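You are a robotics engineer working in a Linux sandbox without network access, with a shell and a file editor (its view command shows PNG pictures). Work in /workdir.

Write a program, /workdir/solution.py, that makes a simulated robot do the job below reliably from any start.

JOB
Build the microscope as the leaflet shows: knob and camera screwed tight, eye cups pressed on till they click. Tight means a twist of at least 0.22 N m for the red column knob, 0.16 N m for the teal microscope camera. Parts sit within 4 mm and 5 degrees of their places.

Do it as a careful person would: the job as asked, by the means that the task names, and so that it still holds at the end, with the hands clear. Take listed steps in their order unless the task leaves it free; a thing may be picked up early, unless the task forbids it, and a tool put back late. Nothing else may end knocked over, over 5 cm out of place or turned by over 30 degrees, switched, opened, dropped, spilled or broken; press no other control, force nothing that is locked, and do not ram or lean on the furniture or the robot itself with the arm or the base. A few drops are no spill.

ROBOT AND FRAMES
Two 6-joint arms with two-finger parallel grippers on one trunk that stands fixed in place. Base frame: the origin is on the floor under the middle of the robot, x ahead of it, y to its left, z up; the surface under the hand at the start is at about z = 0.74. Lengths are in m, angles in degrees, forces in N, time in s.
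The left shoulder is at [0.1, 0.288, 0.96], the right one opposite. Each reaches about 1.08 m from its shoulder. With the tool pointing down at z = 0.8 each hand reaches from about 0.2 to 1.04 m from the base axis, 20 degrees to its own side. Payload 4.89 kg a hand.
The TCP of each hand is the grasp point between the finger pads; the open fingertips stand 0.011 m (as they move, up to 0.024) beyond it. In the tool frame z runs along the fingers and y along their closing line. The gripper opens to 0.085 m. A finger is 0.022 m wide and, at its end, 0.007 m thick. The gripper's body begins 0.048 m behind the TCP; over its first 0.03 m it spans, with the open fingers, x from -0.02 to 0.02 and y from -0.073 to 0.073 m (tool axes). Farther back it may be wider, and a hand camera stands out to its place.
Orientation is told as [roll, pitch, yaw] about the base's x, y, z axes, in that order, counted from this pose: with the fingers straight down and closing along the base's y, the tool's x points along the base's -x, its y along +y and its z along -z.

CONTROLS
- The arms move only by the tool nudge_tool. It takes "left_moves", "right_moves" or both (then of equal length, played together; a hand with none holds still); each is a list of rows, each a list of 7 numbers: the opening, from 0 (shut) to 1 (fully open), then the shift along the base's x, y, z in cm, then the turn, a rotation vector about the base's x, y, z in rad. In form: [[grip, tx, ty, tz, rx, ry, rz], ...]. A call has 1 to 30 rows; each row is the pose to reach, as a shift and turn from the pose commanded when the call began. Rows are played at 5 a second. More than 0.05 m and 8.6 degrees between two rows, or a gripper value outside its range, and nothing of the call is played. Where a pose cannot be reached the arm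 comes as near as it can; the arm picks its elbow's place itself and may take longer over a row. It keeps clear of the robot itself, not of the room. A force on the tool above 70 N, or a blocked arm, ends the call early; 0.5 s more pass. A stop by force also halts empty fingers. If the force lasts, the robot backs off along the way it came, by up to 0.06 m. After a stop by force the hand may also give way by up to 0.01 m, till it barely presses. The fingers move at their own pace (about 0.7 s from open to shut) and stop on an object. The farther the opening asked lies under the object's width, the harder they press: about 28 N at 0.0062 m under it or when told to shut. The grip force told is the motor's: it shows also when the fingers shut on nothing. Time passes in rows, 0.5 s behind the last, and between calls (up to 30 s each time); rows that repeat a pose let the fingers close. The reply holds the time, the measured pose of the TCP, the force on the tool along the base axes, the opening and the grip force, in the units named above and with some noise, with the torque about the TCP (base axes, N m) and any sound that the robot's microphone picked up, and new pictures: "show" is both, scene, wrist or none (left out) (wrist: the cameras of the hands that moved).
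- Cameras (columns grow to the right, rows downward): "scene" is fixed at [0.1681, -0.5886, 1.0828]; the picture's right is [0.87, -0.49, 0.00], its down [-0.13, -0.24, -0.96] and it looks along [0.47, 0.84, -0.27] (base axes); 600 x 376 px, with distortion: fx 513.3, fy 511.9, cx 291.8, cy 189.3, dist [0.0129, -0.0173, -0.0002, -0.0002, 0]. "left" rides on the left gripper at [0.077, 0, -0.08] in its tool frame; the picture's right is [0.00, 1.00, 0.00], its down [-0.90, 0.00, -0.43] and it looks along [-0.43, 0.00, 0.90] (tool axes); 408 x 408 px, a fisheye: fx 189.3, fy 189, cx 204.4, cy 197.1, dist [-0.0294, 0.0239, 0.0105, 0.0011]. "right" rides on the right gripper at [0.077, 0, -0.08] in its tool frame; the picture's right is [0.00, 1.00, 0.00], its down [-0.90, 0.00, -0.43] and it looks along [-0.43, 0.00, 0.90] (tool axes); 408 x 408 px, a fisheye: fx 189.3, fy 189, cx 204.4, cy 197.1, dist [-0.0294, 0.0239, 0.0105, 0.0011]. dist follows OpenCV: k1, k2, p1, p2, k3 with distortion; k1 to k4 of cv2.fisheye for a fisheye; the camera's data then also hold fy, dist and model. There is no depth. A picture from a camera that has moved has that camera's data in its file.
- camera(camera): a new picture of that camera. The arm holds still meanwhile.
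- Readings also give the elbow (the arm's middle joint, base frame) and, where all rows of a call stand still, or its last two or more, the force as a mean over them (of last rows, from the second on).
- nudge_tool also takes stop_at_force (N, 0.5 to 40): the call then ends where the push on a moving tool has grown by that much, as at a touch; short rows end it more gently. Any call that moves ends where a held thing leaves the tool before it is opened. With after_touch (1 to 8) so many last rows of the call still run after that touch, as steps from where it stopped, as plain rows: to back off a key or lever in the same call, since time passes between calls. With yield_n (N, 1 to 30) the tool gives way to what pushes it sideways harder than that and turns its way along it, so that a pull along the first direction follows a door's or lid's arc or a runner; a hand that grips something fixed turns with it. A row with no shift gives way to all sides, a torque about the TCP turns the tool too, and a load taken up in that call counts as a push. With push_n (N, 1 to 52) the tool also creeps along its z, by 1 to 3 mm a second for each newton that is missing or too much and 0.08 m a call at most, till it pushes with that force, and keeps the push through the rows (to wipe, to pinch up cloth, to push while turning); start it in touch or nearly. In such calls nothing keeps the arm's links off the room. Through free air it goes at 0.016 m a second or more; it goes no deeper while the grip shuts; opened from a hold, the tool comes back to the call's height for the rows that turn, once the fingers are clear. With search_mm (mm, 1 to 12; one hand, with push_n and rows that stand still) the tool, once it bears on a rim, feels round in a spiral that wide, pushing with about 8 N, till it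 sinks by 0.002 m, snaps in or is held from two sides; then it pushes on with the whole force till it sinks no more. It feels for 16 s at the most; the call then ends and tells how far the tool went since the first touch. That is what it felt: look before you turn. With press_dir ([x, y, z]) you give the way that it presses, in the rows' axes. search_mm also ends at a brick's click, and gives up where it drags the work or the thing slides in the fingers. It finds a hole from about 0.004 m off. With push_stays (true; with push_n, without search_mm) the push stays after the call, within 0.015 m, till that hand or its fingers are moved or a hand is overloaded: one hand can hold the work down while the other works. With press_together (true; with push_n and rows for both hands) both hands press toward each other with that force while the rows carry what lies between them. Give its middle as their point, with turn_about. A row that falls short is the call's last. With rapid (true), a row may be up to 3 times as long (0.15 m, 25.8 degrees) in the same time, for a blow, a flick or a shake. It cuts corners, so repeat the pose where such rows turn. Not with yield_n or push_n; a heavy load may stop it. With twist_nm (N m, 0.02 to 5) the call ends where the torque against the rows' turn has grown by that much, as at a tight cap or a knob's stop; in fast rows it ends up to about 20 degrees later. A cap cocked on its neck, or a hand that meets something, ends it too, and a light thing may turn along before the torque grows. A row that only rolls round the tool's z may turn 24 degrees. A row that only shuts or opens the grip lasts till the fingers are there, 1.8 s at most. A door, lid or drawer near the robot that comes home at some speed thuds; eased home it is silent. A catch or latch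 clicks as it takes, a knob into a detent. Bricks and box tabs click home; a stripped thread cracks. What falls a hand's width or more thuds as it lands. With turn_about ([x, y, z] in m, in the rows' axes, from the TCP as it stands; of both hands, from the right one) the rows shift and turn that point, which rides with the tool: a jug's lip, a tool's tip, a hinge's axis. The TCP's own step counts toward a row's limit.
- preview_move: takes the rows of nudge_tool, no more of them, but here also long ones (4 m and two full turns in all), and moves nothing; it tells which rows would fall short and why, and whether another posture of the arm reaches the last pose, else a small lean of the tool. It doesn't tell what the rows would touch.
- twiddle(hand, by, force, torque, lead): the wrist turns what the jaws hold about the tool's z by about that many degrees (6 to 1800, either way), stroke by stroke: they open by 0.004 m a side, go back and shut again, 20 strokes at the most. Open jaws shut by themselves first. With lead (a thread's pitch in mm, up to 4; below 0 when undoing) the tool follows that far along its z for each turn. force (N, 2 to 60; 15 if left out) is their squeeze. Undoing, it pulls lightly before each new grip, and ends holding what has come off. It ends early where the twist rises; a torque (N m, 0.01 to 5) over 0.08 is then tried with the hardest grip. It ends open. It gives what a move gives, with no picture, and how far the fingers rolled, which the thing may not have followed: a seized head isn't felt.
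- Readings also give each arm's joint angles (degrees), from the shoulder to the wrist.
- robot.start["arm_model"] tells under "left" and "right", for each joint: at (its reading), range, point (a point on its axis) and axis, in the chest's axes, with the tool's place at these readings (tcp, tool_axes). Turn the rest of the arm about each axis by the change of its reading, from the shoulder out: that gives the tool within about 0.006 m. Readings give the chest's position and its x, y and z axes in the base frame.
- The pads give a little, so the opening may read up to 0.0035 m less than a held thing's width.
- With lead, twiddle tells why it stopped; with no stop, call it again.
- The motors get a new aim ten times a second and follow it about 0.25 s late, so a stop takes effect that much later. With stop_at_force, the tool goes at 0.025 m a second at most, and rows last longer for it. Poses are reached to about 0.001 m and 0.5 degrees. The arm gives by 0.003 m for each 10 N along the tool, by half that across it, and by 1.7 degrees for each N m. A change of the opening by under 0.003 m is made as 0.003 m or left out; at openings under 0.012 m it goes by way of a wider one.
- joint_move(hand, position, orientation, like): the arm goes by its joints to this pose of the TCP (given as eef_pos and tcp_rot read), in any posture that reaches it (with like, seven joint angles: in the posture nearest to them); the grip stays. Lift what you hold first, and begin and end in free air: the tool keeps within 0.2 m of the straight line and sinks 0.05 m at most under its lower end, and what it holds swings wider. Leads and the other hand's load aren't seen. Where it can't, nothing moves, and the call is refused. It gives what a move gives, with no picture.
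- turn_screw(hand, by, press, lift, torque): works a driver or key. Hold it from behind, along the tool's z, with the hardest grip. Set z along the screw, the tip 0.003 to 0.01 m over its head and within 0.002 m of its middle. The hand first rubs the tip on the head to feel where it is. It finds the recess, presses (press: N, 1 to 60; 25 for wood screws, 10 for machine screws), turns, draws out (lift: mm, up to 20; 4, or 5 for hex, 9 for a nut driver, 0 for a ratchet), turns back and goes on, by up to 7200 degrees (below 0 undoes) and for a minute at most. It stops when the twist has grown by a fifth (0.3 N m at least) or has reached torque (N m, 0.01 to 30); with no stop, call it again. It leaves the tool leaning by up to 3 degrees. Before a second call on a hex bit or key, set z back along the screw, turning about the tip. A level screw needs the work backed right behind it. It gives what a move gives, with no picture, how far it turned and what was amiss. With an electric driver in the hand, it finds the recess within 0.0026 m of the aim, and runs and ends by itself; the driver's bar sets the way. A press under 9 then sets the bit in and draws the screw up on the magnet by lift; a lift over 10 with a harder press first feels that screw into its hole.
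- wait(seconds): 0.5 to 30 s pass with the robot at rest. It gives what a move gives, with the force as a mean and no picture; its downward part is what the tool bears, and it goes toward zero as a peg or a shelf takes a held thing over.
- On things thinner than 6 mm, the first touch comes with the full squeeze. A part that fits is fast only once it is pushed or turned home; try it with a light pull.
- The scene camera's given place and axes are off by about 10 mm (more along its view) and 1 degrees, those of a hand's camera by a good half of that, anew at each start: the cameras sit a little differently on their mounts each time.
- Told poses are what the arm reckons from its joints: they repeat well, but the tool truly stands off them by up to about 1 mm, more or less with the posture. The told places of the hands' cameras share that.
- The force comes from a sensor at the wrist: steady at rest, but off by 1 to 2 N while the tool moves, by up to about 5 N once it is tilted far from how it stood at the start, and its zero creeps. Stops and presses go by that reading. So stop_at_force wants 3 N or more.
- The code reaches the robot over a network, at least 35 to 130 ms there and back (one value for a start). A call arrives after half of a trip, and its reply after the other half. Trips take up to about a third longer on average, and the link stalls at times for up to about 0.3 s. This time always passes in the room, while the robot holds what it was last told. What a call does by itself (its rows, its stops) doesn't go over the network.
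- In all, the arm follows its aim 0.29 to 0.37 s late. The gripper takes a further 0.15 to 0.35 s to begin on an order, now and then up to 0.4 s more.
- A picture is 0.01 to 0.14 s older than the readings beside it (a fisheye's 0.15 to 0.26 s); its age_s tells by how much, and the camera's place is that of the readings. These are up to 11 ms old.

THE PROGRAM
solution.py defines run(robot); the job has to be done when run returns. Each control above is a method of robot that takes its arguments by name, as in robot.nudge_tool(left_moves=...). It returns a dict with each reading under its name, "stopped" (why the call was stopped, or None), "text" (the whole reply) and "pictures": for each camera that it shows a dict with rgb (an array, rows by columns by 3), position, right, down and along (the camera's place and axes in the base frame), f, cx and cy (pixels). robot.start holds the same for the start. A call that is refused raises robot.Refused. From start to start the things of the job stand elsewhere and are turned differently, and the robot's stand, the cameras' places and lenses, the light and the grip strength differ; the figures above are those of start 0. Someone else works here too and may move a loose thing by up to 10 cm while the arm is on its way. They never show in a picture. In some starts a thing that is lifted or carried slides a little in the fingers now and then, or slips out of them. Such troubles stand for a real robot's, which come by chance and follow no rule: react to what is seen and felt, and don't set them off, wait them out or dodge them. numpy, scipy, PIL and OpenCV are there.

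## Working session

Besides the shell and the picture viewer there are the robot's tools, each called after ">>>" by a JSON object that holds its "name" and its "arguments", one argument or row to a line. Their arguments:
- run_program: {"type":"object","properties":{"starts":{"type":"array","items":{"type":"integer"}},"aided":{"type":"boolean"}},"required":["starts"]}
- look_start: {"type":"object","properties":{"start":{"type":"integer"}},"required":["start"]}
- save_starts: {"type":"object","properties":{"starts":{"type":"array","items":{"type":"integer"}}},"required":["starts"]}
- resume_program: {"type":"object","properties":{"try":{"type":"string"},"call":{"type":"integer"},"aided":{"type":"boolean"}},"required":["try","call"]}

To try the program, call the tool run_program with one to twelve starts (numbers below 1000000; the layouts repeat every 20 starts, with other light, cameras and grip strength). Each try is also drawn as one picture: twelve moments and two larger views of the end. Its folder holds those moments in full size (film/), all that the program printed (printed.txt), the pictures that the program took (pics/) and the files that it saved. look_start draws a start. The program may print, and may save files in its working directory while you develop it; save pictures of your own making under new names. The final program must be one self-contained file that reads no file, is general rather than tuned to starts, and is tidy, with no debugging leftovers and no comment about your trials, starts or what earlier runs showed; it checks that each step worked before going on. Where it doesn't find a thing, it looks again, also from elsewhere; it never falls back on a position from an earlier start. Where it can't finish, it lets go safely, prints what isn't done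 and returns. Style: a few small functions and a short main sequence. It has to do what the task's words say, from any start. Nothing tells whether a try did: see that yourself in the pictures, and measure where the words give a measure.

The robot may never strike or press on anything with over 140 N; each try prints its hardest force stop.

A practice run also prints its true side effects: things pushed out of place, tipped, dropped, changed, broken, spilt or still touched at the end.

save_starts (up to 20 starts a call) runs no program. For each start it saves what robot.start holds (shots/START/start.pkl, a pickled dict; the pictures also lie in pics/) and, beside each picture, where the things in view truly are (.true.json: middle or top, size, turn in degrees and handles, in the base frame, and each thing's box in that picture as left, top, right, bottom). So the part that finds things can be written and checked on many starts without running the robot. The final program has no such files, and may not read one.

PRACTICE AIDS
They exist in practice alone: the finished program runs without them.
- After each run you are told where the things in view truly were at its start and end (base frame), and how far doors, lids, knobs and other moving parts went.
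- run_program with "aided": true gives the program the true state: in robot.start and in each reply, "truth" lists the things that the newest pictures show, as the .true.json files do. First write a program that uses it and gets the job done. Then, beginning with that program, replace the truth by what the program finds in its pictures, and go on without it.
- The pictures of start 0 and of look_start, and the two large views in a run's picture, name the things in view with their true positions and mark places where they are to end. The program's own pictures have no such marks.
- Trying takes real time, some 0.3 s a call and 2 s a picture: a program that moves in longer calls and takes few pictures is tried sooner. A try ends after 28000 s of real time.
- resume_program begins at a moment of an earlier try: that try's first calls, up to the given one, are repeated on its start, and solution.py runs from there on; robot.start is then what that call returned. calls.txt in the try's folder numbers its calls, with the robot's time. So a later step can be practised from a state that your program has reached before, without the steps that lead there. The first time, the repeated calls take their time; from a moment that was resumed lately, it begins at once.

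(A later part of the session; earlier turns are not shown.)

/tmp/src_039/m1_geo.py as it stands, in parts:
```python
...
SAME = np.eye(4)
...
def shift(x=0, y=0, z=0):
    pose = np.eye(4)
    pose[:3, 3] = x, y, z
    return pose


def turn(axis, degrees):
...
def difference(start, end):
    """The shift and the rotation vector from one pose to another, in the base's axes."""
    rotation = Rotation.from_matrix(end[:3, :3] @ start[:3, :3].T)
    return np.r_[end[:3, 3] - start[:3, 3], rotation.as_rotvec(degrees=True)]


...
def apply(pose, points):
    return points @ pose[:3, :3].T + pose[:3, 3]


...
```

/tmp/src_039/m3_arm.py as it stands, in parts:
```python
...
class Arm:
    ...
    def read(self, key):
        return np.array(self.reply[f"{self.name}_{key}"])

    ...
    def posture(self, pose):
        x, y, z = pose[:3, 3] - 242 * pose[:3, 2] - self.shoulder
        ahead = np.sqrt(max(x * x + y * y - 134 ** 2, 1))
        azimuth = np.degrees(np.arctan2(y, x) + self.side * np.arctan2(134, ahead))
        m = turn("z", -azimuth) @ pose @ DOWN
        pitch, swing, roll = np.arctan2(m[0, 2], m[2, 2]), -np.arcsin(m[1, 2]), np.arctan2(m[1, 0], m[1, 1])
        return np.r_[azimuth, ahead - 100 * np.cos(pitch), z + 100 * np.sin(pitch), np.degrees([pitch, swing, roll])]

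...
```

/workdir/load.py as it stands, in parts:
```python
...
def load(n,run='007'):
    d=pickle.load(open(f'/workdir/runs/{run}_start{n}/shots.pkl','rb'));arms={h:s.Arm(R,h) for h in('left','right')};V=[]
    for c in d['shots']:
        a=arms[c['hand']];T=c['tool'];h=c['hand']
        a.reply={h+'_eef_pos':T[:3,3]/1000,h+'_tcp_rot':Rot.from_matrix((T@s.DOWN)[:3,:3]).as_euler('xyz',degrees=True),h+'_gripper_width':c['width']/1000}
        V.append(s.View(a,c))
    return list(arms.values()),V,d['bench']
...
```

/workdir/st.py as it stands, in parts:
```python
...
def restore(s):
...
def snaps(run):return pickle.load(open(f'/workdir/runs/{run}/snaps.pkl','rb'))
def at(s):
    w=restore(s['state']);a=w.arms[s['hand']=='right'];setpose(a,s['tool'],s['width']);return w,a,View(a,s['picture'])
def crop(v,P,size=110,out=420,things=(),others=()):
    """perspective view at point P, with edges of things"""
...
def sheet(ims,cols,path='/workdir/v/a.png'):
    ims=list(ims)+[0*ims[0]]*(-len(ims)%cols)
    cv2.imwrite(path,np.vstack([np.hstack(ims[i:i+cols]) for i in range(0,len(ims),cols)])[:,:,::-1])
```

```bash
cd /workdir && cat src/d_main.py && python mk.py 6 && cat src/m4_world.py
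```

```text
def body(robot, world):
    if world is None:
        world = World(robot)
        survey(world)
        pickle.dump([dict(v.lens, hand=v.arm.name, tool=v.tool, width=v.width) for v in world.views], open("views.pkl", "wb"))
    for step in STEPS[len(world.built) - 1:LAST]:
        build(world, step)
    checkpoint(world, "end")
    if LAST == 17:
        clear_off(world)
def run(robot):
    dev_run(robot, body, RESUME)


# ---------------------------------------------------------------- the room, and ways through it

def box(low, high):
    low, high = np.array(low, float), np.array(high, float)
    return [Prism(rect(*(high - low)[:2], 0, *(high + low)[:2] / 2), low[2], high[2], "")]


class World:
    """The arms, the room and the things that have been found."""

    def __init__(self, robot):
        self.robot, self.arms = robot, [Arm(robot, "left"), Arm(robot, "right")]
        self.views = [View(arm, robot.start["pictures"][arm.name]) for arm in self.arms]
        self.things, self.built, self.confirmed, self.tried = [], [], set(), []
        self.place_room(30)

    def place_room(self, doubt):
        """The bench stands in a corner; the side wall in front of it carries a cabinet."""
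        self.bench = find_bench(self.views)
        walls = (box((-1500, -doubt, -900), (900, 300, 1500)) + box((700 - doubt, -1800, -900), (900, 0, 1500))
                 + box((-900, -175 - doubt, 290), (-335, 0, 630)))
        self.room = [Thing("bench", self.bench, box((0, -1500, -60), (700, 0, 0))), Thing("walls", self.bench, walls),
                     Thing("stand", SAME, box((-60, -530, 700), (165, 530, 800)))]
        for arm in self.arms:
            folded = [arm.pose_of([azimuth * arm.side, 270, 440, 0, 0, 0]) for azimuth in range(30, -70, -10)]
            arm.berth = max(folded, key=lambda pose: min(25, *self.clearance(arm, [pose])))

    def other(self, arm):
        return self.arms[arm is self.arms[0]]

    def named(self, name):
        return [thing for thing in self.things if thing.name == name]

    def gap(self, balls, ignore=(), least=30.0):
        """The least distance between some balls and the things round them, up to a limit."""
        middle = balls[:, :3].mean(0)
        span = (norm(balls[:, :3] - middle, axis=1) + balls[:, 3]).max()
        for thing in self.room + self.things:
            if thing in ignore or norm(middle - thing.pose[:3, 3]) > span + thing.radius + least:
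                continue
            near = balls[norm(balls[:, :3] - thing.pose[:3, 3], axis=1) < thing.radius + balls[:, 3] + least]
            if len(near):
                least = min(least, (distance(thing.shape, apply(inv(thing.pose), near[:, :3])) - near[:, 3]).min())
        return least

    def clearance(self, arm, poses):
        """How close the arm's links, and its hand with the load, come to anything at these poses."""
        bodies = [arm.body(pose, max(arm.width, arm.opening)) for pose in poses]
        if arm.load:
            bodies += [at_height(apply(pose @ arm.hold, arm.load.points[::2]), 1) for pose in poses]
        bodies = np.vstack(bodies)
        return np.array([self.gap(bodies[which], [arm.load]) for which in (bodies[:, 3] > 45, bodies[:, 3] <= 45)])

    def crowding(self, arm, poses, their_pose):
        """The least distance from the other arm at these poses."""
        mine, theirs = np.vstack([arm.body(pose, 85) for pose in poses]), self.other(arm).body(their_pose, 85)
        theirs, mine = theirs[theirs[:, 3] > 10], mine[mine[:, 3] > 10]
        return (norm(mine[:, None, :3] - theirs[:, :3], axis=2) - mine[:, None, 3] - theirs[:, 3]).min()

    def route(self, arm, goal):
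        """Poses that lead clear of everything to the goal, or None."""
        ends = arm.posture(arm.pose), arm.posture(goal)
        margins, best = self.clearance(arm, [arm.pose, goal]) - 1, (0, None)
        for vias in detours(arm, ends) if arm.reaches(ends[1]) else ():
            poses = arm.sweep([ends[0], *vias, ends[1]])
            gaps = self.clearance(arm, poses)
            spare = (gaps - margins.clip(None, 4)).min()
            roomy = (gaps > margins.clip(None, [20, 15])).all()
            if (roomy or spare > best[0]) and self.crowding(arm, poses[::-2], self.other(arm).pose) > 30:
                best = spare + 1, poses
                if roomy:
                    break
        return best[1]

    def go(self, arm, goal):
        poses = self.route(arm, goal)
        if not poses:
            self.park(self.other(arm))
            poses = self.route(arm, goal)
        if not poses:
            raise Trouble(f"the {arm.name} arm has no free way")
        stopped = arm.play(poses + [goal] * 2)
        if stopped or norm(difference(arm.pose, goal)) > 8:
            raise Trouble(f"the {arm.name} arm did not get there ({stopped})")

    def park(self, arm):
        """Fold an arm up, as far to its own side as the room allows."""
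        if norm(difference(arm.pose, arm.berth)) > 10:
            arm.play(self.route(arm, arm.berth))

    def inspect(self, view):
        """Mark the loose things that a picture does not show where they were."""
        for thing in set(self.things[2:]) - {*self.built, *self.confirmed, view.arm.load}:
            if norm(thing.pose[:3, 3] - view.pose[:3, 3]) < 420 and in_sight(view, thing, self.things) > 0.5:
                trial = Thing(thing.name, thing.pose)
                share = locate(trial, [view], set(self.things) - {thing}, (2, 2, 0, 0, 0, 3), (3, 1.5)).share
                if share < 0.27 and not thing.missing: log("MISSING", thing.name, share); snap(self, view, "missing")  #D
                thing.missing |= share < 0.27


def raised(arm, posture, z, reach):
    """The posture with the tool at least that high and the arm stretched no farther than that."""
    height = min(posture[2] + max(0, z - arm.pose_of(posture)[2, 3]), 620)
    return np.r_[posture[0], min(posture[1], reach, np.sqrt(795 ** 2 - height ** 2)), height, posture[3:]]


def detours(arm, ends):
    """Postures to pass through between two others: above the two at first, then anywhere round about."""
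    for reach, z in itertools.product((800, 550, 380), (900, 970, 1040, 1110, 1180)):
        yield [raised(arm, end, z, reach) for end in ends]
    yield []
    rng = np.random.default_rng(0)
    for z in np.linspace(880, 1150, 50):
        vias = [raised(arm, end + rng.uniform(0, 0.5) * (other - end) + rng.normal(0, [8, 70, 0, 0, 0, 0]), z, 800)
                for end, other in (ends, ends[::-1])]
        if all(map(arm.reaches, vias)):
            yield vias


# ---------------------------------------------------------------- looking round

LEANS = [(0, -22, 0), (65, 8, -12), (140, 0, 15), (35, 20, 0), (-50, -8, 18), (-120, 10, -15)]
CLOSE_LEANS = [(0, -10, 0), (90, 0, 10), (160, 0, 0), (-90, 0, -10)]
SEARCH_ORDER = ["base", "heat pad", "focus arm", "ring light", "zoom body", "head", "board holder", "knob", "camera",
                "jaw", "jaw", "long spacer", "eyepiece", "eyepiece", "short spacer", "adapter", "eye cup", "eye cup"]


def glance(world, arm, spot, lean):
    """A picture from about that spot, with the hand leant by (roll, pitch, swing); None if there is no way."""
    azimuth = arm.posture(shift(*spot) @ DOWN)[0]
    attitude = turn("z", azimuth) @ turn("y", lean[1]) @ turn("x", lean[2]) @ turn("z", lean[0]) @ DOWN
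    middle = apply(world.bench, np.array([100, -520, 0]))
    pulls = [(middle - spot) * [1, 1, 0], (arm.shoulder - spot) * [1, 1, 0]]
    shifts = [a * pulls[0] + b * pulls[1] for a in np.linspace(0, 1, 11) for b in np.linspace(0, 0.4, 11)]
    for goal in (shift(*(spot + pull)) @ attitude for pull in sorted(shifts, key=norm)):
        if arm.reaches(arm.posture(goal)) and world.clearance(arm, [goal]).min() > 18:
            with contextlib.suppress(Trouble):
                world.go(arm, goal)
                return arm.look()
            break
    return None


def tour(world):
    """Pictures of the whole bench, taken with both hands."""
    spots, views = apply(world.bench, np.c_[[130, 340] * 6, np.linspace(-150, -850, 12), [260] * 12]), []
    for arm, share in zip(world.arms[::-1], (spots[6:], spots[5::-1])):
        world.park(world.other(arm))
        views += filter(None, (glance(world, arm, spot, lean) for spot, lean in zip(share, LEANS)))
    return views


def circle(world, place, radius):
    """Pictures from all round a place."""
    arm = min(world.arms, key=lambda arm: norm(arm.shoulder - place) - 150 * (arm is world.builder))
    world.park(world.other(arm))
    spots = place + radius * np.array([[0, 1, 0], [-1, 0, 0], [0, -1, 0], [1, 0, 0]])
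    return list(filter(None, (glance(world, arm, spot, lean) for spot, lean in zip(spots, CLOSE_LEANS))))


def above(thing):
    return apply(thing.pose, thing.points.mean(0)) * [1, 1, 0] + [0, 0, TABLE + 230]


def search(world, thing, views, place, half):
    """The best match for a thing round a place, lying or leaning, as a share of the usual; and the thing there."""
    built = world.built if thing in world.built else []
    others = [other for other in world.things if other not in (thing, *built) and not other.missing]
    near = [other for other in others[2:] if norm((other.pose[:3, 3] - place)[:2]) < half + other.radius]
    finds, tops = [], sorted(itertools.chain(*map(tops_of, near)), key=lambda floor: floor.pose[2, 3])
    for floor in [mat_of(world.bench), *tops]:
        chart = Chart(views, floor, place, half + thing.radius)
        finds += [chart.find(thing.name, others, rest) for rest in ([SAME] if built else rests(thing.name))]
        finds.sort(key=lambda find: -find.merit)
        if built or finds[0].merit > 0.7 * thing.usual:
            break
    else:
        finds += [jiggle(thing.name, find, views, others) for find in finds[:2]]
    merit, _, pose = max(finds, key=lambda find: find.merit)
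    log("again", thing.name, thing.usual, np.array([f.merit for f in finds[:2] + finds[2:][-2:]]), pose[:3, 3], slant(pose), difference(thing.pose, pose)); [snap(world, v, "again") for v in views[-4:]]  #D
    return merit / thing.usual / (0.6 if built else 1), Thing(thing.name, pose)


def find_again(world, thing):
    """Look for a thing round its last place, farther round, and then all over the bench."""
    place, views, results = above(thing), [], []
    for radius, least in (0, 0.66), (120, 0.58), (250, 0.5), (900, 0.4):
        views += circle(world, place, radius) if radius < 900 else tour(world)
        match, found = search(world, thing, views, place, 130 + radius)
        if 0.4 < match < 0.9 and norm(above(found) - place) + radius > 70:
            views += circle(world, above(found), 0)
            match, found = search(world, thing, views, place, 130 + radius)
        results.append((match, found))
        match, found = max(results, key=lambda result: result[0])
        if match > least:
            move = found.pose @ inv(thing.pose)
            for each in world.built if thing in world.built else [thing]:
                each.pose = move @ each.pose
            for view in views:
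                turn_by_hole(view, thing)
                world.inspect(view)
            return True
    return False


def survey(world):
    """Look the bench over with both hands, calibrate their cameras and find all the things."""
    unknown = box((0, -1500, 0), (700, 0, 205)) + box((470, -1500, 0), (700, 0, 320))
    world.room.append(Thing("unknown", world.bench, unknown))
    world.views += tour(world)
    for arm in world.arms:
        calibrate(arm, [view for view in world.views if view.arm is arm])
    world.place_room(0)
    chart = Chart(world.views, mat_of(world.bench), world.bench[:3, 3], 1100)
    for name in ("leaflet", "power supply"):
        world.things.append(Thing(name, next(chart.guesses(front_probes(name)))[1]))
    for name in SEARCH_ORDER:
        merit, _, pose = chart.find(name, world.things)
        log("found", name, merit, pose)  #D
        thing = Thing(name, pose)
        thing.missing, thing.usual = merit < 0.24, max(merit, thing.usual)
        world.things.append(thing)
    world.built = world.named("base")
    world.builder = min(world.arms, key=lambda arm: norm(arm.shoulder - world.built[0].pose[:3, 3]))
    world.views += circle(world, apply(world.built[0].pose, np.array([0, -20, 250])), 0)
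    adjust(world.builder, world.views, world.things[2:], world.things[2:])
    adjust(world.other(world.builder), world.views, [], world.things[2:])
```

>>> {"name": "run_program", "arguments": {
  "starts": [617],
  "aided": true
}}

```text
start 617: the program ran to its end; ended at 510 s after 190 calls; force stops 0; side effects: none; picture: runs/040_start617/film.png
truly, at the start (base frame, m): microscope base middle [0.729, 0.251, 0.84], turned -93.0 degrees; white heat pad middle [0.875, 0.051, 0.744], turned -66.0 degrees; blue board holder middle [0.612, 0.621, 0.746], turned 174.0 degrees; beige jaw middle [0.854, 0.599, 0.752], turned -90.0 degrees; beige jaw middle [0.582, 0.487, 0.752], turned 134.0 degrees; long spacer middle [0.546, 0.182, 0.76], turned -111.0 degrees; ring light middle [0.767, 0.524, 0.754], turned -89.0 degrees; focus arm middle [0.785, 0.426, 0.765], turned -91.0 degrees; short spacer middle [0.663, 0.097, 0.751], turned -27.0 degrees; zoom body middle [0.552, 0.331, 0.782], turned -146.0 degrees; binocular head middle [0.942, -0.115, 0.77], turned 80.0 degrees; eyepiece middle [0.71, -0.126, 0.764], turned -68.0 degrees; eyepiece middle [0.756, 0.014, 0.764], turned 28.0 degrees; camera adapter middle [0.897, 0.199, 0.761], turned -167.0 degrees; red column knob middle [0.731, 0.112, 0.748], turned 35.0 degrees; rubber eye cup middle [0.842, -0.095, 0.747], turned -27.0 degrees
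truly, at the end (base frame, m): microscope base middle [0.729, 0.251, 0.84], turned -93.0 degrees; white heat pad middle [0.695, 0.252, 0.762], turned 87.0 degrees; blue board holder middle [0.694, 0.252, 0.772], turned 87.0 degrees; beige jaw middle [0.696, 0.28, 0.778], turned -93.0 degrees; beige jaw middle [0.692, 0.225, 0.778], turned 87.0 degrees; long spacer middle [0.804, 0.246, 0.808], turned -93.0 degrees; ring light middle [0.741, 0.25, 0.841], turned -93.0 degrees; focus arm middle [0.785, 0.426, 0.765], turned -91.0 degrees; short spacer middle [0.663, 0.097, 0.751], turned -27.0 degrees; zoom body middle [0.552, 0.331, 0.782], turned -146.0 degrees; binocular head middle [0.942, -0.115, 0.77], turned 80.0 degrees; eyepiece middle [0.71, -0.126, 0.764], turned -68.0 degrees; eyepiece middle [0.756, 0.014, 0.764], turned 28.0 degrees; camera adapter middle [0.897, 0.199, 0.761], turned -167.0 degrees; red column knob middle [0.731, 0.112, 0.748], turned 35.0 degrees; rubber eye cup middle [0.842, -0.095, 0.747], turned -27.0 degrees
ring light: the ring light did not go in
ring light: the ring light did not go in
ring light: the ring light slipped out of the hand
calls 190 cpu 62 MB 309
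```

```bash
cd /workdir && sed -n '/==== ring/,$p' runs/040_start617/log.txt | cut -c1-260; cat src/m1b_parts.py | grep -n -A6 '"ring light"\|"base"\|"long spacer"' | head -60; cat src/m2b_fit.py
```

```text
 116  292.8 CHECKPOINT ==== ring light
 116  292.8 plan 3.36 left ring light [-0.00 11.89 27.68 15.69 -15.69 89.00] 28.20  0.00 0.00
 118  297.2 rival 279.53 280.40 [-0.00 -0.01 0.00 0.00 0.00 -0.01]
 118  297.2 before grasp 0.63 [0.53 -0.12 0.00 0.00 0.00 -0.03]
 121  304.1 gripped None 28.10 [38.60] [0.00 0.30 2.40 -0.03 0.06 0.02] [0.08 -0.54 -0.12 0.18 0.30 0.09]
 124  308.9 hold 0.48 281.04 [0.05 -0.17] loose 0.65 377.29 [-0.18 0.54 0.08 -0.14 0.68 -0.39] 28.10 SLID
 124  308.9 stack 0.25 [-0.95 1.54 0.00 0.00 0.00 -0.84]
 127  314.8 lower 96 at [-0.18 0.12 96.36 0.12 -0.28 0.16] [-1.00 15.30 11.90 0.20 -0.10 0.81] 
 128  316.9 lower -3 at [1.98 -0.67 74.51 -0.58 -0.47 -0.21] [1.70 3.10 0.00 0.05 0.36 0.14] stopped in row 8 (left hand): 
 129  326.0 search [-3.85 -2.31 45.67 8.51 -0.47 -4.27] [0.50 -0.10 2.50 0.08 0.23 0.06] the left tool went since the first touch: [-0.0057, 0.0053, -0.0182] | stopped in row 3 (left hand): it sank and bears again, or is held from two sides; the commanded pose
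 130  327.9 lower 41.67 at [-4.13 -1.61 45.20 9.12 -0.32 -4.18] [1.20 0.00 7.70 0.10 0.02 0.06] 
 131  329.3 lower -3 at [-4.47 -1.69 44.86 9.41 -0.43 -4.32] [1.70 -0.10 3.60 0.01 0.08 -0.03] stopped in row 4 (left hand): 
 132  337.1 search [-5.13 -8.49 35.54 10.42 0.08 -0.14] [1.50 1.30 3.60 -0.07 0.21 -0.02] the left tool went since the first touch: [-0.007, 0.0019, -0.0097] | stopped in row 3 (left hand): it sank and bears again, or is held from two sides; the commanded pose
 133  339.0 lower 31.54 at [-5.15 -8.34 35.31 10.72 -0.11 -0.23] [0.80 1.40 9.70 -0.10 0.31 -0.02] 
 134  340.4 lower -3 at [-5.34 -8.50 34.98 11.02 -0.00 0.01] [1.10 0.60 2.70 0.01 0.25 0.05] stopped in row 3 (left hand): 
 135  357.7 search [-7.00 -11.14 34.36 11.22 -0.06 2.07] [5.90 0.20 10.10 -0.19 0.03 -0.09] the left tool went since the first touch: [-0.0027, 0.002, -0.0004]
 136  362.8 lower 116 at [-7.62 -13.35 111.35 10.32 0.29 2.25] [1.70 -0.20 1.10 0.04 0.37 0.01] 
 136  362.8 TROUBLE the ring light did not go in
 136  362.8 CHECKPOINT ==== ring light
 138  366.1 hold 0.10 58.61 [0.35 -0.01] loose 0.12 70.24 [2.31 -0.54 5.72 -0.22 -1.06 -0.62] 28.10 
 140  370.4 lowered [0.63 0.62 4.19 0.18 -0.32 -0.02] [1.40 -0.20 4.20 0.00 0.35 0.06]
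 143  373.8 rival 277.16 279.73 [0.01 0.00 0.00 0.00 0.00 0.00]
 143  373.8 set down False [4.11 0.35 0.00 0.00 0.00 -0.46]
 143  373.8 plan 3.93 left ring light [-0.00 11.89 27.68 15.69 -15.69 89.00] 28.20  0.00 0.00
 145  377.5 rival 282.38 284.50 [-0.00 -0.00 0.00 0.00 0.00 0.00]
 145  377.5 before grasp 0.64 [-0.28 0.22 0.00 0.00 0.00 0.12]
 148  384.4 gripped None 28.10 [38.80] [1.00 0.40 1.80 -0.05 0.21 0.00] [-0.09 0.05 0.18 -0.28 -0.00 -0.02]
 151  389.2 hold 0.55 318.66 [-0.22 -0.25] loose 0.57 330.30 [-0.05 0.00 -0.03 -0.09 0.20 -0.24] 28.10 
 151  389.2 stack 0.37 [1.14 0.22 0.00 0.00 0.00 -1.11]
 154  395.8 lower 96 at [-0.33 -0.20 95.72 0.30 -0.56 0.22] [1.20 16.40 10.70 -0.01 -0.13 0.76] 
 155  397.8 lower -3 at [0.59 -2.48 74.46 -0.90 -0.19 -0.04] [1.30 3.90 0.60 0.05 0.30 0.18] stopped in row 7 (left hand): 
 156  402.9 search [-1.06 1.67 56.80 8.00 0.06 -1.49] [-0.40 2.90 1.70 -0.07 0.25 0.06] the left tool went since the first touch: [-0.0006, 0.0011, -0.0095] | stopped in row 3 (left hand): it sank and bears again, or is held from two sides; the commanded pose 
 157  404.8 lower 52.80 at [-1.37 2.70 56.61 8.70 0.13 -1.65] [-0.20 1.60 6.50 -0.09 0.05 0.01] 
 158  406.2 lower -3 at [-1.33 2.73 56.30 8.80 -0.13 -1.57] [-0.60 0.20 2.60 -0.03 0.11 -0.04] stopped in row 4 (left hand): 
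 159  411.1 search [-3.47 3.27 39.73 15.43 0.73 -2.35] [0.80 0.00 3.80 0.05 0.24 0.03] the left tool went since the first touch: [-0.0023, 0.0016, -0.0149] | stopped in row 3 (left hand): it sank and bears again, or is held from two sides; the commanded pose i
 160  413.0 lower 35.73 at [-3.72 4.12 38.99 16.13 0.96 -2.30] [0.60 -0.10 9.70 0.13 -0.04 0.08] 
 161  414.4 lower -3 at [-4.02 4.35 38.77 16.43 0.95 -2.29] [1.60 -0.30 4.10 0.05 0.13 -0.03] stopped in row 4 (left hand): 
 162  421.9 search [-3.35 -1.92 17.85 16.70 0.96 0.65] [1.70 0.30 2.70 0.00 0.37 0.02] the left tool went since the first touch: [-0.0062, 0.0005, -0.0213] | stopped in row 3 (left hand): it sank and bears again, or is held from two sides; the commanded pose i
 163  427.8 lower 116 at [-3.23 -2.11 115.65 16.70 0.96 0.65] [1.40 0.30 0.80 0.00 0.30 -0.01] 
 163  427.8 TROUBLE the ring light did not go in
 163  427.8 CHECKPOINT ==== ring light
 164  431.0 STOPPED stopped in row 13 (left hand): the held thing left the tool; the commanded pose is now the measured one 0.00
 164  431.0 TROUBLE the ring light slipped out of the hand
 164  431.0 CHECKPOINT ==== ring light
 173  450.6 again ring light 0.42 [0.43 0.07 0.06 0.05] [788.50 514.23 740.00] 0.00 [17.43 -10.04 0.00 0.10 0.09 -7.97]
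 173  450.6 plan 8.89 left ring light [8.32 63.00 36.61 46.59 -0.00 173.87] 40  0.00 0.00
 175  468.6 rival 267.67 268.41 [0.00 0.01 0.00 -0.00 -0.00 -0.01]
 175  468.6 before grasp 0.74 [0.18 -0.14 0.00 -0.00 0.00 -0.44]
 178  476.1 gripped None 40.00 [38.30] [1.00 1.00 -0.70 -0.09 0.06 0.06] [0.02 0.03 0.01 -0.16 0.28 0.10]
 181  481.2 hold 0.67 411.37 [-0.65 0.31] loose 0.71 435.22 [-0.32 0.21 -0.51 -0.03 0.08 -0.05] 40.00 
 181  481.2 stack 0.26 [0.13 0.14 0.00 0.00 0.00 1.03]
 184  486.8 lower 96 at [-0.42 -1.31 99.09 -0.17 0.50 0.15] [-0.10 0.90 0.30 -0.08 0.09 0.05] stopped in row 8 (left hand): 
 185  488.1 lower -3 at [-0.34 -2.23 98.49 -0.17 0.50 0.25] [0.30 1.40 1.10 -0.17 0.15 0.09] stopped in row 3 (left hand): 
 186  499.5 search [-0.98 -2.47 22.48 1.45 0.92 0.49] [2.00 1.30 2.00 -0.15 0.19 0.09] the left tool went since the first touch: [-0.0018, 0.0009, -0.0744]
 187  505.6 lower -3 at [-0.67 -2.55 -0.82 1.45 0.92 0.49] [0.60 1.80 5.30 -0.10 0.18 0.07] 
 190  509.8 on seat 1 0.64 [-0.42 -2.25 -0.86 1.32 0.13 0.60]
 190  509.8 released [0.33 -1.83 -0.10 0.20 -0.34 0.22]
 190  509.8 CHECKPOINT end
18:    "base": [Prism(rect(170.2, 220.2, 14.7), 0, 18, "grey", bevel=1), Prism(rect(49.5, 49.5, 2, 0, 75), 18, 48, "grey"),
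19-             Prism(rect(24.6, 24.6, 0.5, 0, 75), 48, 187.6, "metal"), Prism(disc(5.7, 0, 75), 187.6, 200, "metal"),
20-             *pair(lambda s: Prism(disc(5.4, 50 * s, -35), 18, 35, "metal"))],
21-    "heat pad": [Prism(rect(119.7, 49.9, 3.5), 0, 8, "white", pair(lambda s: disc(6.2, 50 * s)))],
22-    "board holder": [Prism(rect(119.4, 49.7, 3), 0, 11.8, "blue",
23-                           pair(lambda s: disc(6.4, 50 * s)) + pair(lambda s: rect(16.7, 40.8, 0, 28 * s)))],
24-    "jaw": [Prism(rect(15.5, 39.7), 0, 19, "beige"), Prism(rect(9.9, 39.7), 19, 24.8, "beige")],
25:    "long spacer": [Prism(rect(35.8, 35.8, 3), 0, 40, "black", [rect(25.7, 25.7)])],
26-    "short spacer": [Prism(rect(35.8, 35.8, 3), 0, 22, "black", [rect(25.7, 25.7)])],
27:    "ring light": [Prism(rect(39.6, 39.6, 3, 0, 63), 0, 27.8, "black", [rect(25.4, 25.4, 0, 0, 63)]),
28-                   Prism(disc(72, 0, -47), 0, 11.3, "black", [disc(46.2, 0, -47)]),
29-                   Prism(disc(70, 0, -47), -0.2, 0, "white", [disc(48, 0, -47)]),
30-                   Prism(rect(28.2, 64, 0, 0, 17), 0, 9, "black"), Prism(disc(8, 0, 14.7), 9, 9.1, "red")],
31-    "focus arm": [Prism(rect(55.8, 164, 4), 0, 18, "white", [rect(44.7, 48.7, 0, 0, -50), rect(25.5, 25.5, 0, 0, 60)]),
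32-                  Prism(rect(44, 73.8, 4, 0, 45), 18, 50, "white", [rect(25.5, 25.5, 0, 0, 60)]),
33-                  *side_knobs(28.6, 26, 34, 22, 36.3)],


# ---------------------------------------------------------------- fitting shapes to edges

class Thing:
    """A shape at a pose. How well pictures usually match it depends on its colours and on the light."""

    def __init__(self, name, pose, shape=None):
        self.name, self.pose, self.shape, self.missing, self.usual = name, pose, shape or SHAPES[name], False, 0.4
        self.points = rim_points(self.shape, 8)
        self.radius = norm(self.points, axis=1).max()


def rim_points(shape, step):
    return np.vstack([apply(p.at, at_height(rim(p.outline, step)[0], z))
                      for p in shape for z in (p.bottom, (p.bottom + p.top) / 2, p.top)])


def edges(shape, eye, step):
    """Points and directions of a shape's rims, and of its contours as seen from the eye."""
    points, tangents = [], []
    for prism in shape:
        local, found = apply(inv(prism.at), eye), []
        for outline, bevel in [(prism.outline, prism.bevel)] + [(hole, 0) for hole in prism.holes]:
            ring, normals = rim(outline, step)
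            for z in {prism.bottom + bevel, prism.top - bevel}:
                found.append((at_height(ring - bevel * normals, z), at_height(normals @ [[0, 1], [-1, 0]], 0)))
        x, y, a, b, r = prism.outline
        heights = spread(prism.bottom, prism.top, step)
        for corner, side in itertools.product(np.array([[1, 1], [1, -1], [-1, 1], [-1, -1]]), (1, -1)):
            centre = corner * [a - r, b - r] + [x, y]
            sight = local[:2] - centre
            angle = np.arctan2(sight[1], sight[0]) + side * np.arccos(min(1, r / norm(sight)))
            normal = np.array([np.cos(angle), np.sin(angle)])
            if (normal * corner > 0).all() and norm(sight) > r:
                found.append((np.c_[np.tile(centre + r * normal, (len(heights), 1)), heights],
                              np.tile([0, 0, 1.0], (len(heights), 1))))
        points += [apply(prism.at, p) for p, _ in found]
        tangents += [t @ prism.at[:3, :3].T for _, t in found]
    return np.vstack(points), np.vstack(tangents)


def crossing(outline, eye, rays, grow):
    """Where rays enter and leave an outline."""
    x, y, a, b, r = outline
    angles = np.arange(24) * np.pi / 12
    normals = np.c_[np.cos(angles), np.sin(angles)]
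    speed = rays[:, :2] @ normals.T + 1e-12
    at = (np.abs(normals) @ [a - r, b - r] + r + grow + normals @ ([x, y] - eye[:2])) / speed
    return np.where(speed < 0, at, -np.inf).max(1), np.where(speed > 0, at, np.inf).min(1)


def hidden(thing, eye, points, grow):
    """Which points lie behind a thing that is grown by so much."""
    covered = np.zeros(len(points), bool)
    sights, centre = points - eye, thing.pose[:3, 3] - eye
    near = np.flatnonzero(norm(np.cross(sights, centre), axis=1) < (thing.radius + 5) * norm(sights, axis=1))
    for prism in thing.shape if len(near) else ():
        back, more = inv(thing.pose @ prism.at), grow - prism.bevel
        origin, rays = apply(back, eye), sights[near] @ back[:3, :3].T + 1e-12
        ends = (np.array([[prism.bottom - more], [prism.top + more]]) - origin[2]) / rays[:, 2]
        enter, leave = crossing(prism.outline, origin, rays, more)
        enter, leave = np.maximum(enter, ends.min(0)).clip(0), np.minimum(leave, ends.max(0)).clip(None, 1)
        hit = (enter < leave) & (prism.top - prism.bottom + 2 * more > 0)
        for hole in prism.holes:
            first, last = crossing(hole, origin, rays, -more)
            hit &= (first > enter) | (last < leave)
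        covered[near] |= hit
    return covered


def seek(image, pixels, normals, reach):
    """The offset and the strength of the edge next to each pixel, along its normal."""
    steps = np.arange(-reach - 1, reach + 1.1, 0.5)
    lines = pixels[:, None] + normals[:, None] * steps[:, None]
    tangents = normals @ [[0, 1], [-1, 0]]
    profile = sum(sample(image, lines + k * tangents[:, None], cv2.INTER_CUBIC) for k in (-1, 0, 1))
    slope = norm(profile[:, 2:] - profile[:, :-2], axis=2) / 3
    before, middle, after, steps = slope[:, :-2], slope[:, 1:-1], slope[:, 2:], steps[2:-2]
    merit = middle * (middle >= before) * (middle > after) * np.exp(-(steps / reach) ** 2)
    best = np.arange(len(pixels)), merit.argmax(1)
    bend = np.minimum(before - 2 * middle + after, -1e-6)[best]
    found = merit[best] > 0
    return found * (steps[best[1]] + 0.25 * (before - after)[best] / bend), found * middle[best]


Marks = namedtuple("Marks", "view thing points pixels normals weights")

# The share of the expected edge points that pictures bear out, and their number.
Match = namedtuple("Match", "share count")


def measure(view, thing, others, reach):
    """Pair the visible edges of a thing with edges in a picture."""
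    eye = view.pose[:3, 3]
    grain = norm(eye - thing.pose[:3, 3]) / view.lens["f"]
    points, tangents = edges(thing.shape, apply(inv(thing.pose), eye), max(1.5, 2.5 * grain))
    places = apply(thing.pose, points)
    seen = sample(view.open_area.astype(np.uint8), view.project(places)[None], cv2.INTER_NEAREST)[0] > 0
    for other in others:
        seen[seen] = ~hidden(other, eye, places[seen], -0.4 if other is thing else 1.0)
    if seen.sum() < 8:
        return None
    pixels = view.project(places[seen])
    normals = (view.project(apply(thing.pose, points + 0.1 * tangents)[seen]) - pixels) @ [[0, 1], [-1, 0]]
    normals /= norm(normals, axis=1, keepdims=True) + 1e-9
    offsets, strengths = seek(view.smooth, pixels, normals, reach)
    weights = ((strengths - 3) / 12).clip(0, 1)
    return Marks(view, thing, points[seen], pixels + normals * offsets[:, None], normals, weights)


def misfit(marks):
    return ((marks.view.project(apply(marks.thing.pose, marks.points)) - marks.pixels) * marks.normals).sum(1)


def fit(pairs, others, assign, spreads, reaches):
    """Adjust the numbers that assign() takes till the things match their views."""
    values, spreads = np.zeros(len(spreads)), np.array(spreads, float)
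    for reach in reaches:
        assign(values)
        marks = list(filter(None, (measure(view, thing, others, reach) for view, thing in pairs)))
        if not marks:
            return Match(0.0, 0.0)
        weights, slopes = np.concatenate([m.weights for m in marks]), []
        for nudge in np.vstack([np.diag(spreads) * 1e-3, 0 * spreads]):
            assign(values + nudge)
            slopes.append(np.concatenate([misfit(m) for m in marks]))
        errors, step = slopes.pop(), np.zeros(len(values))
        slopes = (np.array(slopes) - errors) * 1e3
        for _ in range(8):
            trusted = slopes * weights / (1 + ((errors + step @ slopes) / (reach / 4)) ** 2) ** 2
            step = -np.linalg.solve(trusted @ slopes.T + np.eye(len(values)), trusted @ errors + values / spreads)
        values += step * spreads
    assign(values)
    borne = weights * (np.abs(errors + step @ slopes) < 0.8)
    return Match(borne.sum() / (len(borne) + 10), borne.sum())


FLAT, ANYHOW = (10, 10, 0, 0, 0, 10), (8, 8, 8, 12, 12, 12)


def locate(thing, views, others, spreads=FLAT, reaches=(5, 3, 2, 1.5), about=None, riders=()):
    """Fit a thing's pose. The spreads tell how far it may shift and turn in the axes of about, or in level ones."""
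    about = shift(*thing.pose[:3, 3]) if about is None else about
    free, relative = np.flatnonzero(spreads), {each: inv(about) @ each.pose for each in (thing, *riders)}

    def assign(values):
        moved = about @ motion(values @ np.eye(6)[free])
        for each, pose in relative.items():
            each.pose = moved @ pose

    return fit(list(itertools.product(views, relative)), {thing, *others}, assign, np.array(spreads)[free], reaches)


def refit(thing, views, others, starts, *options):
    """Fit a thing from several starts, and keep the pose that most edges bear out."""
    results = []
    for thing.pose in starts:
        results.append((locate(thing, views, others, *options), thing.pose))
    match, thing.pose = max(results, key=lambda result: result[0].count)
    return match


def in_sight(view, thing, others):
    """The share of a thing that a view should show."""
    places = apply(thing.pose, thing.points)
    seen = sample(view.open_area.astype(np.uint8), view.project(places)[None], cv2.INTER_NEAREST)[0] > 0
    for other in set(others) - {thing}:
        seen[seen] = ~hidden(other, view.pose[:3, 3], places[seen], 2)
    return seen.mean()


def adjust(arm, views, things, others):
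    """Fit how the camera sits on the hand, together with the places of things that stand on the bench."""
    mount, poses = arm.mount, [thing.pose for thing in things]

    def assign(values):
        arm.mount = mount + values[:6]
        for thing, pose, (x, y, yaw) in zip(things, poses, values[6:].reshape(-1, 3)):
            thing.pose = pose @ shift(x, y) @ turn("z", yaw)

    pairs = [(view, thing) for view in views for thing in others
             if view.arm is arm and norm(view.pose[:3, 3] - thing.pose[:3, 3]) < 520]
    return fit(pairs, others, assign, [2, 2, 3, 0.2, 0.2, 0.2] + [5] * 3 * len(things), (2.5, 1.5, 1.5))
```

```bash
cd /workdir && sed -n '1,/==== ring/p' runs/040_start617/log.txt | cut -c1-200 | grep -v "found\|rival"; cat > t_617.py <<'E'
from st import *
sn=snaps('040_start617')
for s in sn:
    if s['tag'] in('hover','post','pre'):
        w=restore(s['state']);b=w.built[0].pose
        tr=[t for t in s['truth'] or [] if 'base' in t['name']] if isinstance(s['truth'],list) else s['truth']
        print(s['n'],s['tag'],b[:2,3],difference(SAME,b)[5].round(2),'col',apply(b,np.array([0,75,0]))[:2], w.arms[0].mount if s is sn[0] else '')
print(tr)
print(restore(sn[-1]['state']).arms[0].mount)
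E
OMP_NUM_THREADS=1 python t_617.py
```

```text
  31   87.2 CHECKPOINT ==== heat pad
  31   87.2 plan 1.44 left heat pad [0.00 0.00 22.59 0.00 0.00 0.00] 50  0.00 0.00
  33   98.8 before grasp 0.93 [0.74 -0.60 0.00 0.00 0.00 0.02]
  36  106.5 gripped None 49.90 [38.60] [0.60 0.20 0.60 0.04 0.16 0.04] [0.38 0.16 -0.71 0.09 0.04 0.41]
  40  116.5 hold 0.85 215.00 [-0.35 -0.18] loose 0.83 212.00 [-0.01 -0.23 -0.21 0.00 0.04 0.16] 49.90 
  40  116.5 stack 0.52 [-0.34 -0.21 0.00 0.00 0.00 -0.17]
  43  124.8 lower -3 at [-0.32 -0.47 -0.10 0.00 -0.00 0.39] [0.60 1.20 1.60 -0.02 0.07 0.04] stopped in row 23 (left hand):
  46  128.2 on seat 1 0.94 [-0.80 -0.70 1.00 0.41 0.41 -0.16]
  46  128.2 released [-0.75 -0.70 0.14 0.04 -0.14 -0.11]
  46  128.2 CHECKPOINT ==== board holder
  46  128.2 plan 7.18 left board holder [-0.00 -8.37 29.19 23.51 -23.51 87.75] 39.30  0.00 0.00
  48  134.2 before grasp 0.60 [0.10 1.35 0.00 0.00 0.00 0.05]
  51  141.7 gripped None 39.10 [38.40] [1.00 0.80 -0.50 -0.05 0.06 0.06] [0.14 -0.05 -0.11 0.02 0.17 0.05]
  54  147.4 hold 0.72 248.84 [-0.15 0.30] loose 0.72 253.66 [-0.14 0.29 -0.05 0.04 0.39 0.09] 39.10 
  54  147.4 stack 0.56 [-0.34 0.38 0.00 0.00 0.00 -0.29]
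  57  153.1 lower -3 at [0.32 0.63 6.80 0.20 0.00 0.23] [1.80 -0.10 -0.40 -0.02 0.23 0.08] stopped in row 10 (left hand):
  58  160.6 search [1.10 1.41 0.13 -0.30 -0.08 -1.82] [0.30 -0.70 2.60 0.07 0.24 0.05] the left tool went since the first touch: [0.001, -0.0004, -0.0002] | stopped in row 3 (left hand): it sank and b
  59  162.3 lower -3 at [1.10 1.46 0.14 -0.20 -0.08 -1.82] [-0.40 0.00 8.50 0.03 0.32 0.05] 
  62  166.2 on seat 1 0.79 [0.94 -0.22 -0.27 0.28 -0.31 1.43]
  62  166.2 released [0.94 -0.46 -0.13 0.25 -0.25 1.28]
  62  166.2 CHECKPOINT ==== jaw
  62  166.2 plan 2.94 left jaw [5.69 0.00 39.54 0.00 20.00 0.00] 40  0.00 0.34
  64  173.7 before grasp 0.52 [0.47 0.23 0.00 0.00 0.00 -0.75]
  67  181.1 gripped None 40.00 [38.80] [0.90 0.60 -0.20 -0.05 0.12 0.04] [-0.24 0.08 -0.66 0.41 0.00 0.48]
  70  186.6 hold 0.55 82.69 [-0.07 0.04] loose 0.57 85.63 [-0.04 -0.06 0.01 -0.10 0.19 0.26] 40.00 
  70  186.6 stack 0.55 [0.30 0.52 -0.00 0.00 0.00 0.20]
  70  186.6 host [0.22 0.72 -0.00 0.00 0.00 0.60]
  73  194.2 lower -3 at [0.11 0.50 -0.30 0.14 -0.07 0.13] [0.20 1.00 1.50 -0.19 0.03 0.02] stopped in row 19 (left hand):
  76  197.6 on seat 1 0.60 [-0.36 0.43 5.16 -0.70 -0.25 0.67]
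  85  219.1 on seat 5 0.69 [0.14 0.20 -0.09 0.12 -0.57 0.19]
  85  219.1 released [-0.10 0.18 -0.00 -0.02 -0.03 0.26]
  85  219.1 CHECKPOINT ==== jaw
  85  219.1 plan 3.23 left jaw [-5.69 0.00 39.54 0.00 -20.00 0.00] 40  0.00 0.34
  88  230.2 before grasp 0.54 [-0.11 0.35 0.00 0.00 0.00 -1.05]
  91  237.5 gripped None 40.00 [38.70] [0.70 0.10 -0.10 -0.02 0.06 0.02] [-0.88 -0.48 0.04 0.10 0.28 -0.07]
  94  242.9 hold 0.70 95.76 [-0.96 -0.70] loose 0.75 101.97 [0.10 -0.67 -0.82 -0.08 -1.38 -0.19] 40.00 
  94  242.9 stack 0.49 [-0.61 -0.01 0.00 0.00 0.00 0.07]
  94  242.9 host [-0.63 -0.05 0.00 0.00 0.00 0.21]
  97  250.3 lower -3 at [0.31 -0.11 0.58 0.04 0.06 0.24] [0.20 0.70 1.20 -0.14 -0.01 0.01] stopped in row 19 (left hand):
 100  253.7 on seat 1 0.64 [-0.24 -0.26 1.05 0.22 -0.98 0.16]
 100  253.7 released [0.07 -0.22 0.03 -0.01 -0.02 0.12]
 100  253.7 CHECKPOINT ==== long spacer
 100  253.7 plan 4.93 left long spacer [-11.01 0.00 44.79 0.00 -40.00 0.00] 36  0.00 0.00
 102  259.5 before grasp 0.65 [0.70 -0.27 0.00 0.00 0.00 0.10]
 105  267.1 gripped None 36.00 [38.70] [1.60 -0.30 2.90 0.11 0.43 0.00] [0.16 0.27 0.29 0.07 -0.03 0.39]
 108  272.8 hold 0.60 101.81 [-0.01 -0.07] loose 0.74 128.00 [-2.48 0.34 -0.78 0.09 5.88 0.12] 36.00 
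 108  272.8 stack 0.57 [0.95 0.52 0.00 0.00 0.00 0.01]
 111  277.9 lower 136 at [-0.10 0.09 136.03 -0.08 -0.10 -0.25] [1.10 -0.10 1.70 0.09 0.32 0.07] 
 113  288.9 lower -3 at [-0.13 0.26 0.05 -0.00 -0.20 -0.19] [0.20 1.00 7.80 0.07 0.30 0.09] 
 116  292.8 on seat 1 0.73 [0.20 -0.04 -1.81 0.36 0.52 -0.89]
 116  292.8 released [0.13 0.09 -0.02 -0.02 -0.01 -0.12]
 116  292.8 CHECKPOINT ==== ring light
33 pre [728.68 251.26] -93.11 col [803.57 247.18] [-0.68 -0.56  6.8  -0.37  1.02  0.  ]
40 hover [728.48 251.61] -93.29 col [803.36 247.31] 
46 post [728.48 251.61] -93.29 col [803.36 247.31] 
48 pre [728.48 251.61] -93.29 col [803.36 247.31] 
54 hover [728.88 251.93] -93.58 col [803.74 247.25] 
62 post [728.88 251.93] -93.58 col [803.74 247.25] 
64 pre [728.88 251.93] -93.58 col [803.74 247.25] 
70 hover [729.38 251.72] -93.37 col [804.25 247.31] 
76 post [729.38 251.72] -93.37 col [804.25 247.31] 
88 pre [729.38 251.72] -93.37 col [804.25 247.31] 
94 hover [729.41 252.38] -93.3 col [804.28 248.06] 
100 post [729.41 252.38] -93.3 col [804.28 248.06] 
102 pre [729.41 252.38] -93.3 col [804.28 248.06] 
108 hover [729.87 251.39] -93.29 col [804.74 247.09] 
116 post [729.87 251.39] -93.29 col [804.74 247.09] 
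118 pre [729.87 251.39] -93.29 col [804.74 247.09] 
124 hover [731.46 252.25] -94.13 col [806.26 246.85] 
145 pre [731.46 252.25] -94.13 col [806.26 246.85] 
151 hover [731.59 251.1 ] -95.24 col [806.28 244.25] 
175 pre [731.59 251.1 ] -95.24 col [806.28 244.25] 
181 hover [731.72 250.96] -94.21 col [806.52 245.45] 
190 post [731.72 250.96] -94.21 col [806.52 245.45] 
[{'name': 'microscope base', 'centre': [0.729, 0.251, 0.84], 'size': [0.17, 0.22, 0.2], 'yaw': -93.0, 'tilt': 0, 'foot_top_z': [0.74, 0.94]}]
[-0.68 -0.56  6.8  -0.37  1.02  0.  ]
```

```bash
cd /workdir && cat > t_rl.py <<'E'
import glob,re,sys
part=sys.argv[1]
for f in sorted(glob.glob('runs/03[0-6]_*/log.txt')):
    L=open(f).read().splitlines();cur=None;out=[]
    for l in L:
        if 'CHECKPOINT ====' in l:
            if out and cur==part:print(f[5:18],' | '.join(out))
            cur=l.split('==== ')[1].strip();out=[]
        elif cur==part:
            t=l.split(None,2)[2] if len(l.split(None,2))>2 else ''
            v=[[float(x) for x in m.split()] for m in re.findall(r'\[([-\d. ]+)\]',t)]
            if t.startswith('plan'):out.append('g%s t%.0f'%(v[0][1],v[0][3]))
            if t.startswith('stack'):out.append('stack %s %s %s %s'%(t.split()[1],v[0][0],v[0][1],v[0][5]))
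            if t.startswith('hold') and 'SLID' in t:out.append('SLID')
            if t.startswith('lower '):out.append('z%.0f F%.0f,%.0f,%.0f'%(v[0][2],*v[1][:3]))
            if t.startswith('search'):out.append('S%.0f(%.1f,%.1f)'%(v[0][2],v[0][0],v[0][1]))
            if t.startswith('TROUBLE'):out.append(t)
E
python t_rl.py "ring light" | cut -c1-230
```

```text
031_start400/ g63.0 t0 | stack 0.41 -0.16 -1.63 -0.01 | z96 F1,-1,-1 | z-0 F1,-1,0
031_start401/ g6.9 t8 | TROUBLE the hand did not get hold of the ring light
031_start401/ g11.89 t16 | stack 0.69 0.18 -0.08 -0.03 | z96 F1,1,-1 | z-1 F4,-0,5
031_start402/ g21.1 t-8 | SLID
031_start402/ g14.9 t8 | stack 0.63 0.02 -0.11 0.29 | z96 F1,0,-1 | z-0 F-2,0,6
031_start403/ g11.89 t16 | stack 0.68 -0.16 -0.0 -0.0 | z96 F0,-0,0 | z-1 F2,-1,5
031_start404/ g63.0 t0 | stack 0.70 0.02 0.34 0.05 | z96 F0,-1,0 | z0 F-1,-2,1
031_start405/ g21.1 t-8
031_start405/ g14.9 t8 | stack 0.61 0.14 0.46 -0.04 | z95 F1,1,0 | z-0 F0,-1,7
031_start406/ g21.1 t-8
031_start406/ g14.9 t8 | stack 0.60 0.38 0.06 0.18 | z97 F3,0,-1 | z-0 F0,0,4
031_start407/ g29.1 t-8
031_start407/ g22.9 t8 | stack 0.68 0.22 0.15 0.13 | z95 F-1,-0,-0 | z-0 F-3,1,5
031_start408/ g9.07 t24 | SLID | stack 0.71 -0.19 0.51 -0.07 | z97 F-1,-3,4 | TROUBLE the ring light slipped out of the hand
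031_start416/ g6.52 t31 | TROUBLE the ring light slipped out of the hand
031_start416/ g14.9 t8 | stack 0.62 0.02 0.89 0.26 | z96 F0,0,0 | z-0 F-2,1,6
031_start417/ g11.89 t16 | stack 0.27 0.4 -0.78 0.64 | TROUBLE the ring light slipped out of the hand
031_start419/ g11.89 t16 | stack 0.55 0.31 0.47 0.06 | z96 F-1,1,-0 | z-0 F-3,2,6
032_start417/ g11.89 t16 | TROUBLE the ring light slipped out of the hand
035_start101/ g6.9 t8 | stack 0.61 0.21 0.11 0.14 | z95 F3,-1,0 | TROUBLE dropped
035_start101/ g14.9 t8 | z96 F0,-0,-0 | z6 F1,-0,1 | S-1(-0.6,0.5) | z-1 F-1,-1,5
035_start104/ g63.0 t0 | stack 0.70 0.29 0.34 0.09 | z86 F1,-4,1 | TROUBLE dropped
035_start104/ g14.9 t8 | z96 F-0,1,-0 | z76 F0,0,-0 | S58(0.6,-0.1) | z58 F1,1,1 | z57 F1,0,1 | S48(-0.1,0.2) | z48 F1,0,1 | z48 F1,0,1 | S39(0.3,0.7) | z116 F-1,0,-0 | TROUBLE the ring light did not go in
035_start104/ SLID | g14.9 t8 | z96 F0,0,-1 | z92 F0,0,0 | S75(-0.4,0.3) | z74 F-1,0,7 | z73 F1,0,2 | S65(-0.7,0.2) | z65 F1,-1,1 | z64 F0,-0,2 | S63(-0.5,0.2) | z116 F-0,0,-1 | TROUBLE the ring light did not go in
035_start104/ SLID | g9.07 t24 | z96 F0,1,-0 | z78 F0,1,-2 | S71(0.3,3.7) | z71 F1,0,2 | z71 F0,-0,2 | S60(1.9,7.5) | z59 F0,1,2 | z59 F-1,2,3 | S57(2.6,8.4) | z113 F-1,1,-1 | TROUBLE the ring light did not go in
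035_start104/ SLID | g14.9 t8 | stack 0.75 -0.08 -0.15 -0.05 | z96 F0,-1,0 | z-0 F0,0,2
035_start106/ g21.1 t-8
035_start106/ g14.9 t8 | stack 0.60 -0.04 0.15 -0.03 | z95 F-1,-0,-0 | TROUBLE dropped
035_start106/ g14.9 t8 | z96 F-0,0,-2 | z-1 F0,0,1
035_start110/ g63.0 t0 | stack 0.75 0.47 0.18 -0.16 | z61 F1,-4,2 | TROUBLE dropped
035_start110/ g14.9 t8 | TROUBLE something is not as it was
035_start110/ g14.9 t8 | z96 F0,0,-1 | z0 F0,0,1
036_start421/ g6.9 t8 | stack 0.60 0.12 -0.16 0.35 | z95 F1,-0,-0 | z-0 F-2,0,6
036_start423/ g11.89 t16 | stack 0.55 -0.25 -0.16 -0.12 | z96 F0,1,1 | z-0 F0,-0,6
036_start424/ g63.0 t0 | stack 0.69 0.27 0.47 0.0 | z86 F-0,0,-2 | TROUBLE dropped
036_start424/ g14.9 t8 | z96 F-0,-0,-1 | z1 F-0,-0,0
036_start428/ g9.07 t24 | stack 0.57 -0.23 -0.03 -0.03 | z96 F0,-2,1 | z-0 F-2,-1,7
036_start430/ g63.0 t0 | stack 0.62 0.73 0.25 0.3 | z96 F2,-0,0 | z0 F0,0,2
036_start431/ g14.9 t8 | stack 0.64 0.4 0.07 0.11 | z96 F2,-1,-1 | z-1 F3,-2,6
036_start434/ g63.0 t47 | stack 0.59 0.55 -0.34 -0.15 | z96 F-2,2,-1 | z0 F-0,2,0
036_start435/ g14.9 t8 | stack 0.63 0.19 0.57 0.14 | z96 F1,-2,-1 | z-1 F1,-2,0
036_start437/ g14.9 t8 | stack 0.76 0.34 -0.12 0.32 | z97 F2,0,2 | z-0 F3,-0,6
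036_start438/ g9.07 t24 | stack 0.72 -0.44 0.18 -0.02 | z96 F1,1,-2 | z-0 F-0,1,5
```

```bash
cd /workdir && cat > t_617.py <<'E'
from st import *
sn=snaps('040_start617')
ims=[]
for s in sn:
    if s['tag'] in('hover',) and s['n']>110:
        w,a,v=at(s);b=w.built[0]
        true=shift(729.3,251.3,740)@turn('z',-93.2)
        ims.append(crop(v,apply(b.pose,np.array([0,10,30])),300,420,w.built,w.things))
        mv=true@inv(b.pose)
        for t in w.built:t.pose=mv@t.pose
        ims.append(crop(v,apply(b.pose,np.array([0,10,30])),300,420,w.built,w.things))
        ims.append(crop(v,apply(a.load.pose,np.array([0,20,0])),150,420,[a.load],[]))
        print(s['n'],a.posture(a.pose),s['picture'].get('age_s'))
sheet(ims,3)
E
OMP_NUM_THREADS=1 python t_617.py
```

```text
124 [ -2.94 524.17 205.27 -20.29   1.09   0.79] 0.176
151 [ -2.85 528.   204.97 -20.     0.88  -0.05] 0.182
181 [-12.82 683.78 237.24   4.4   29.81  98.8 ] 0.195
```

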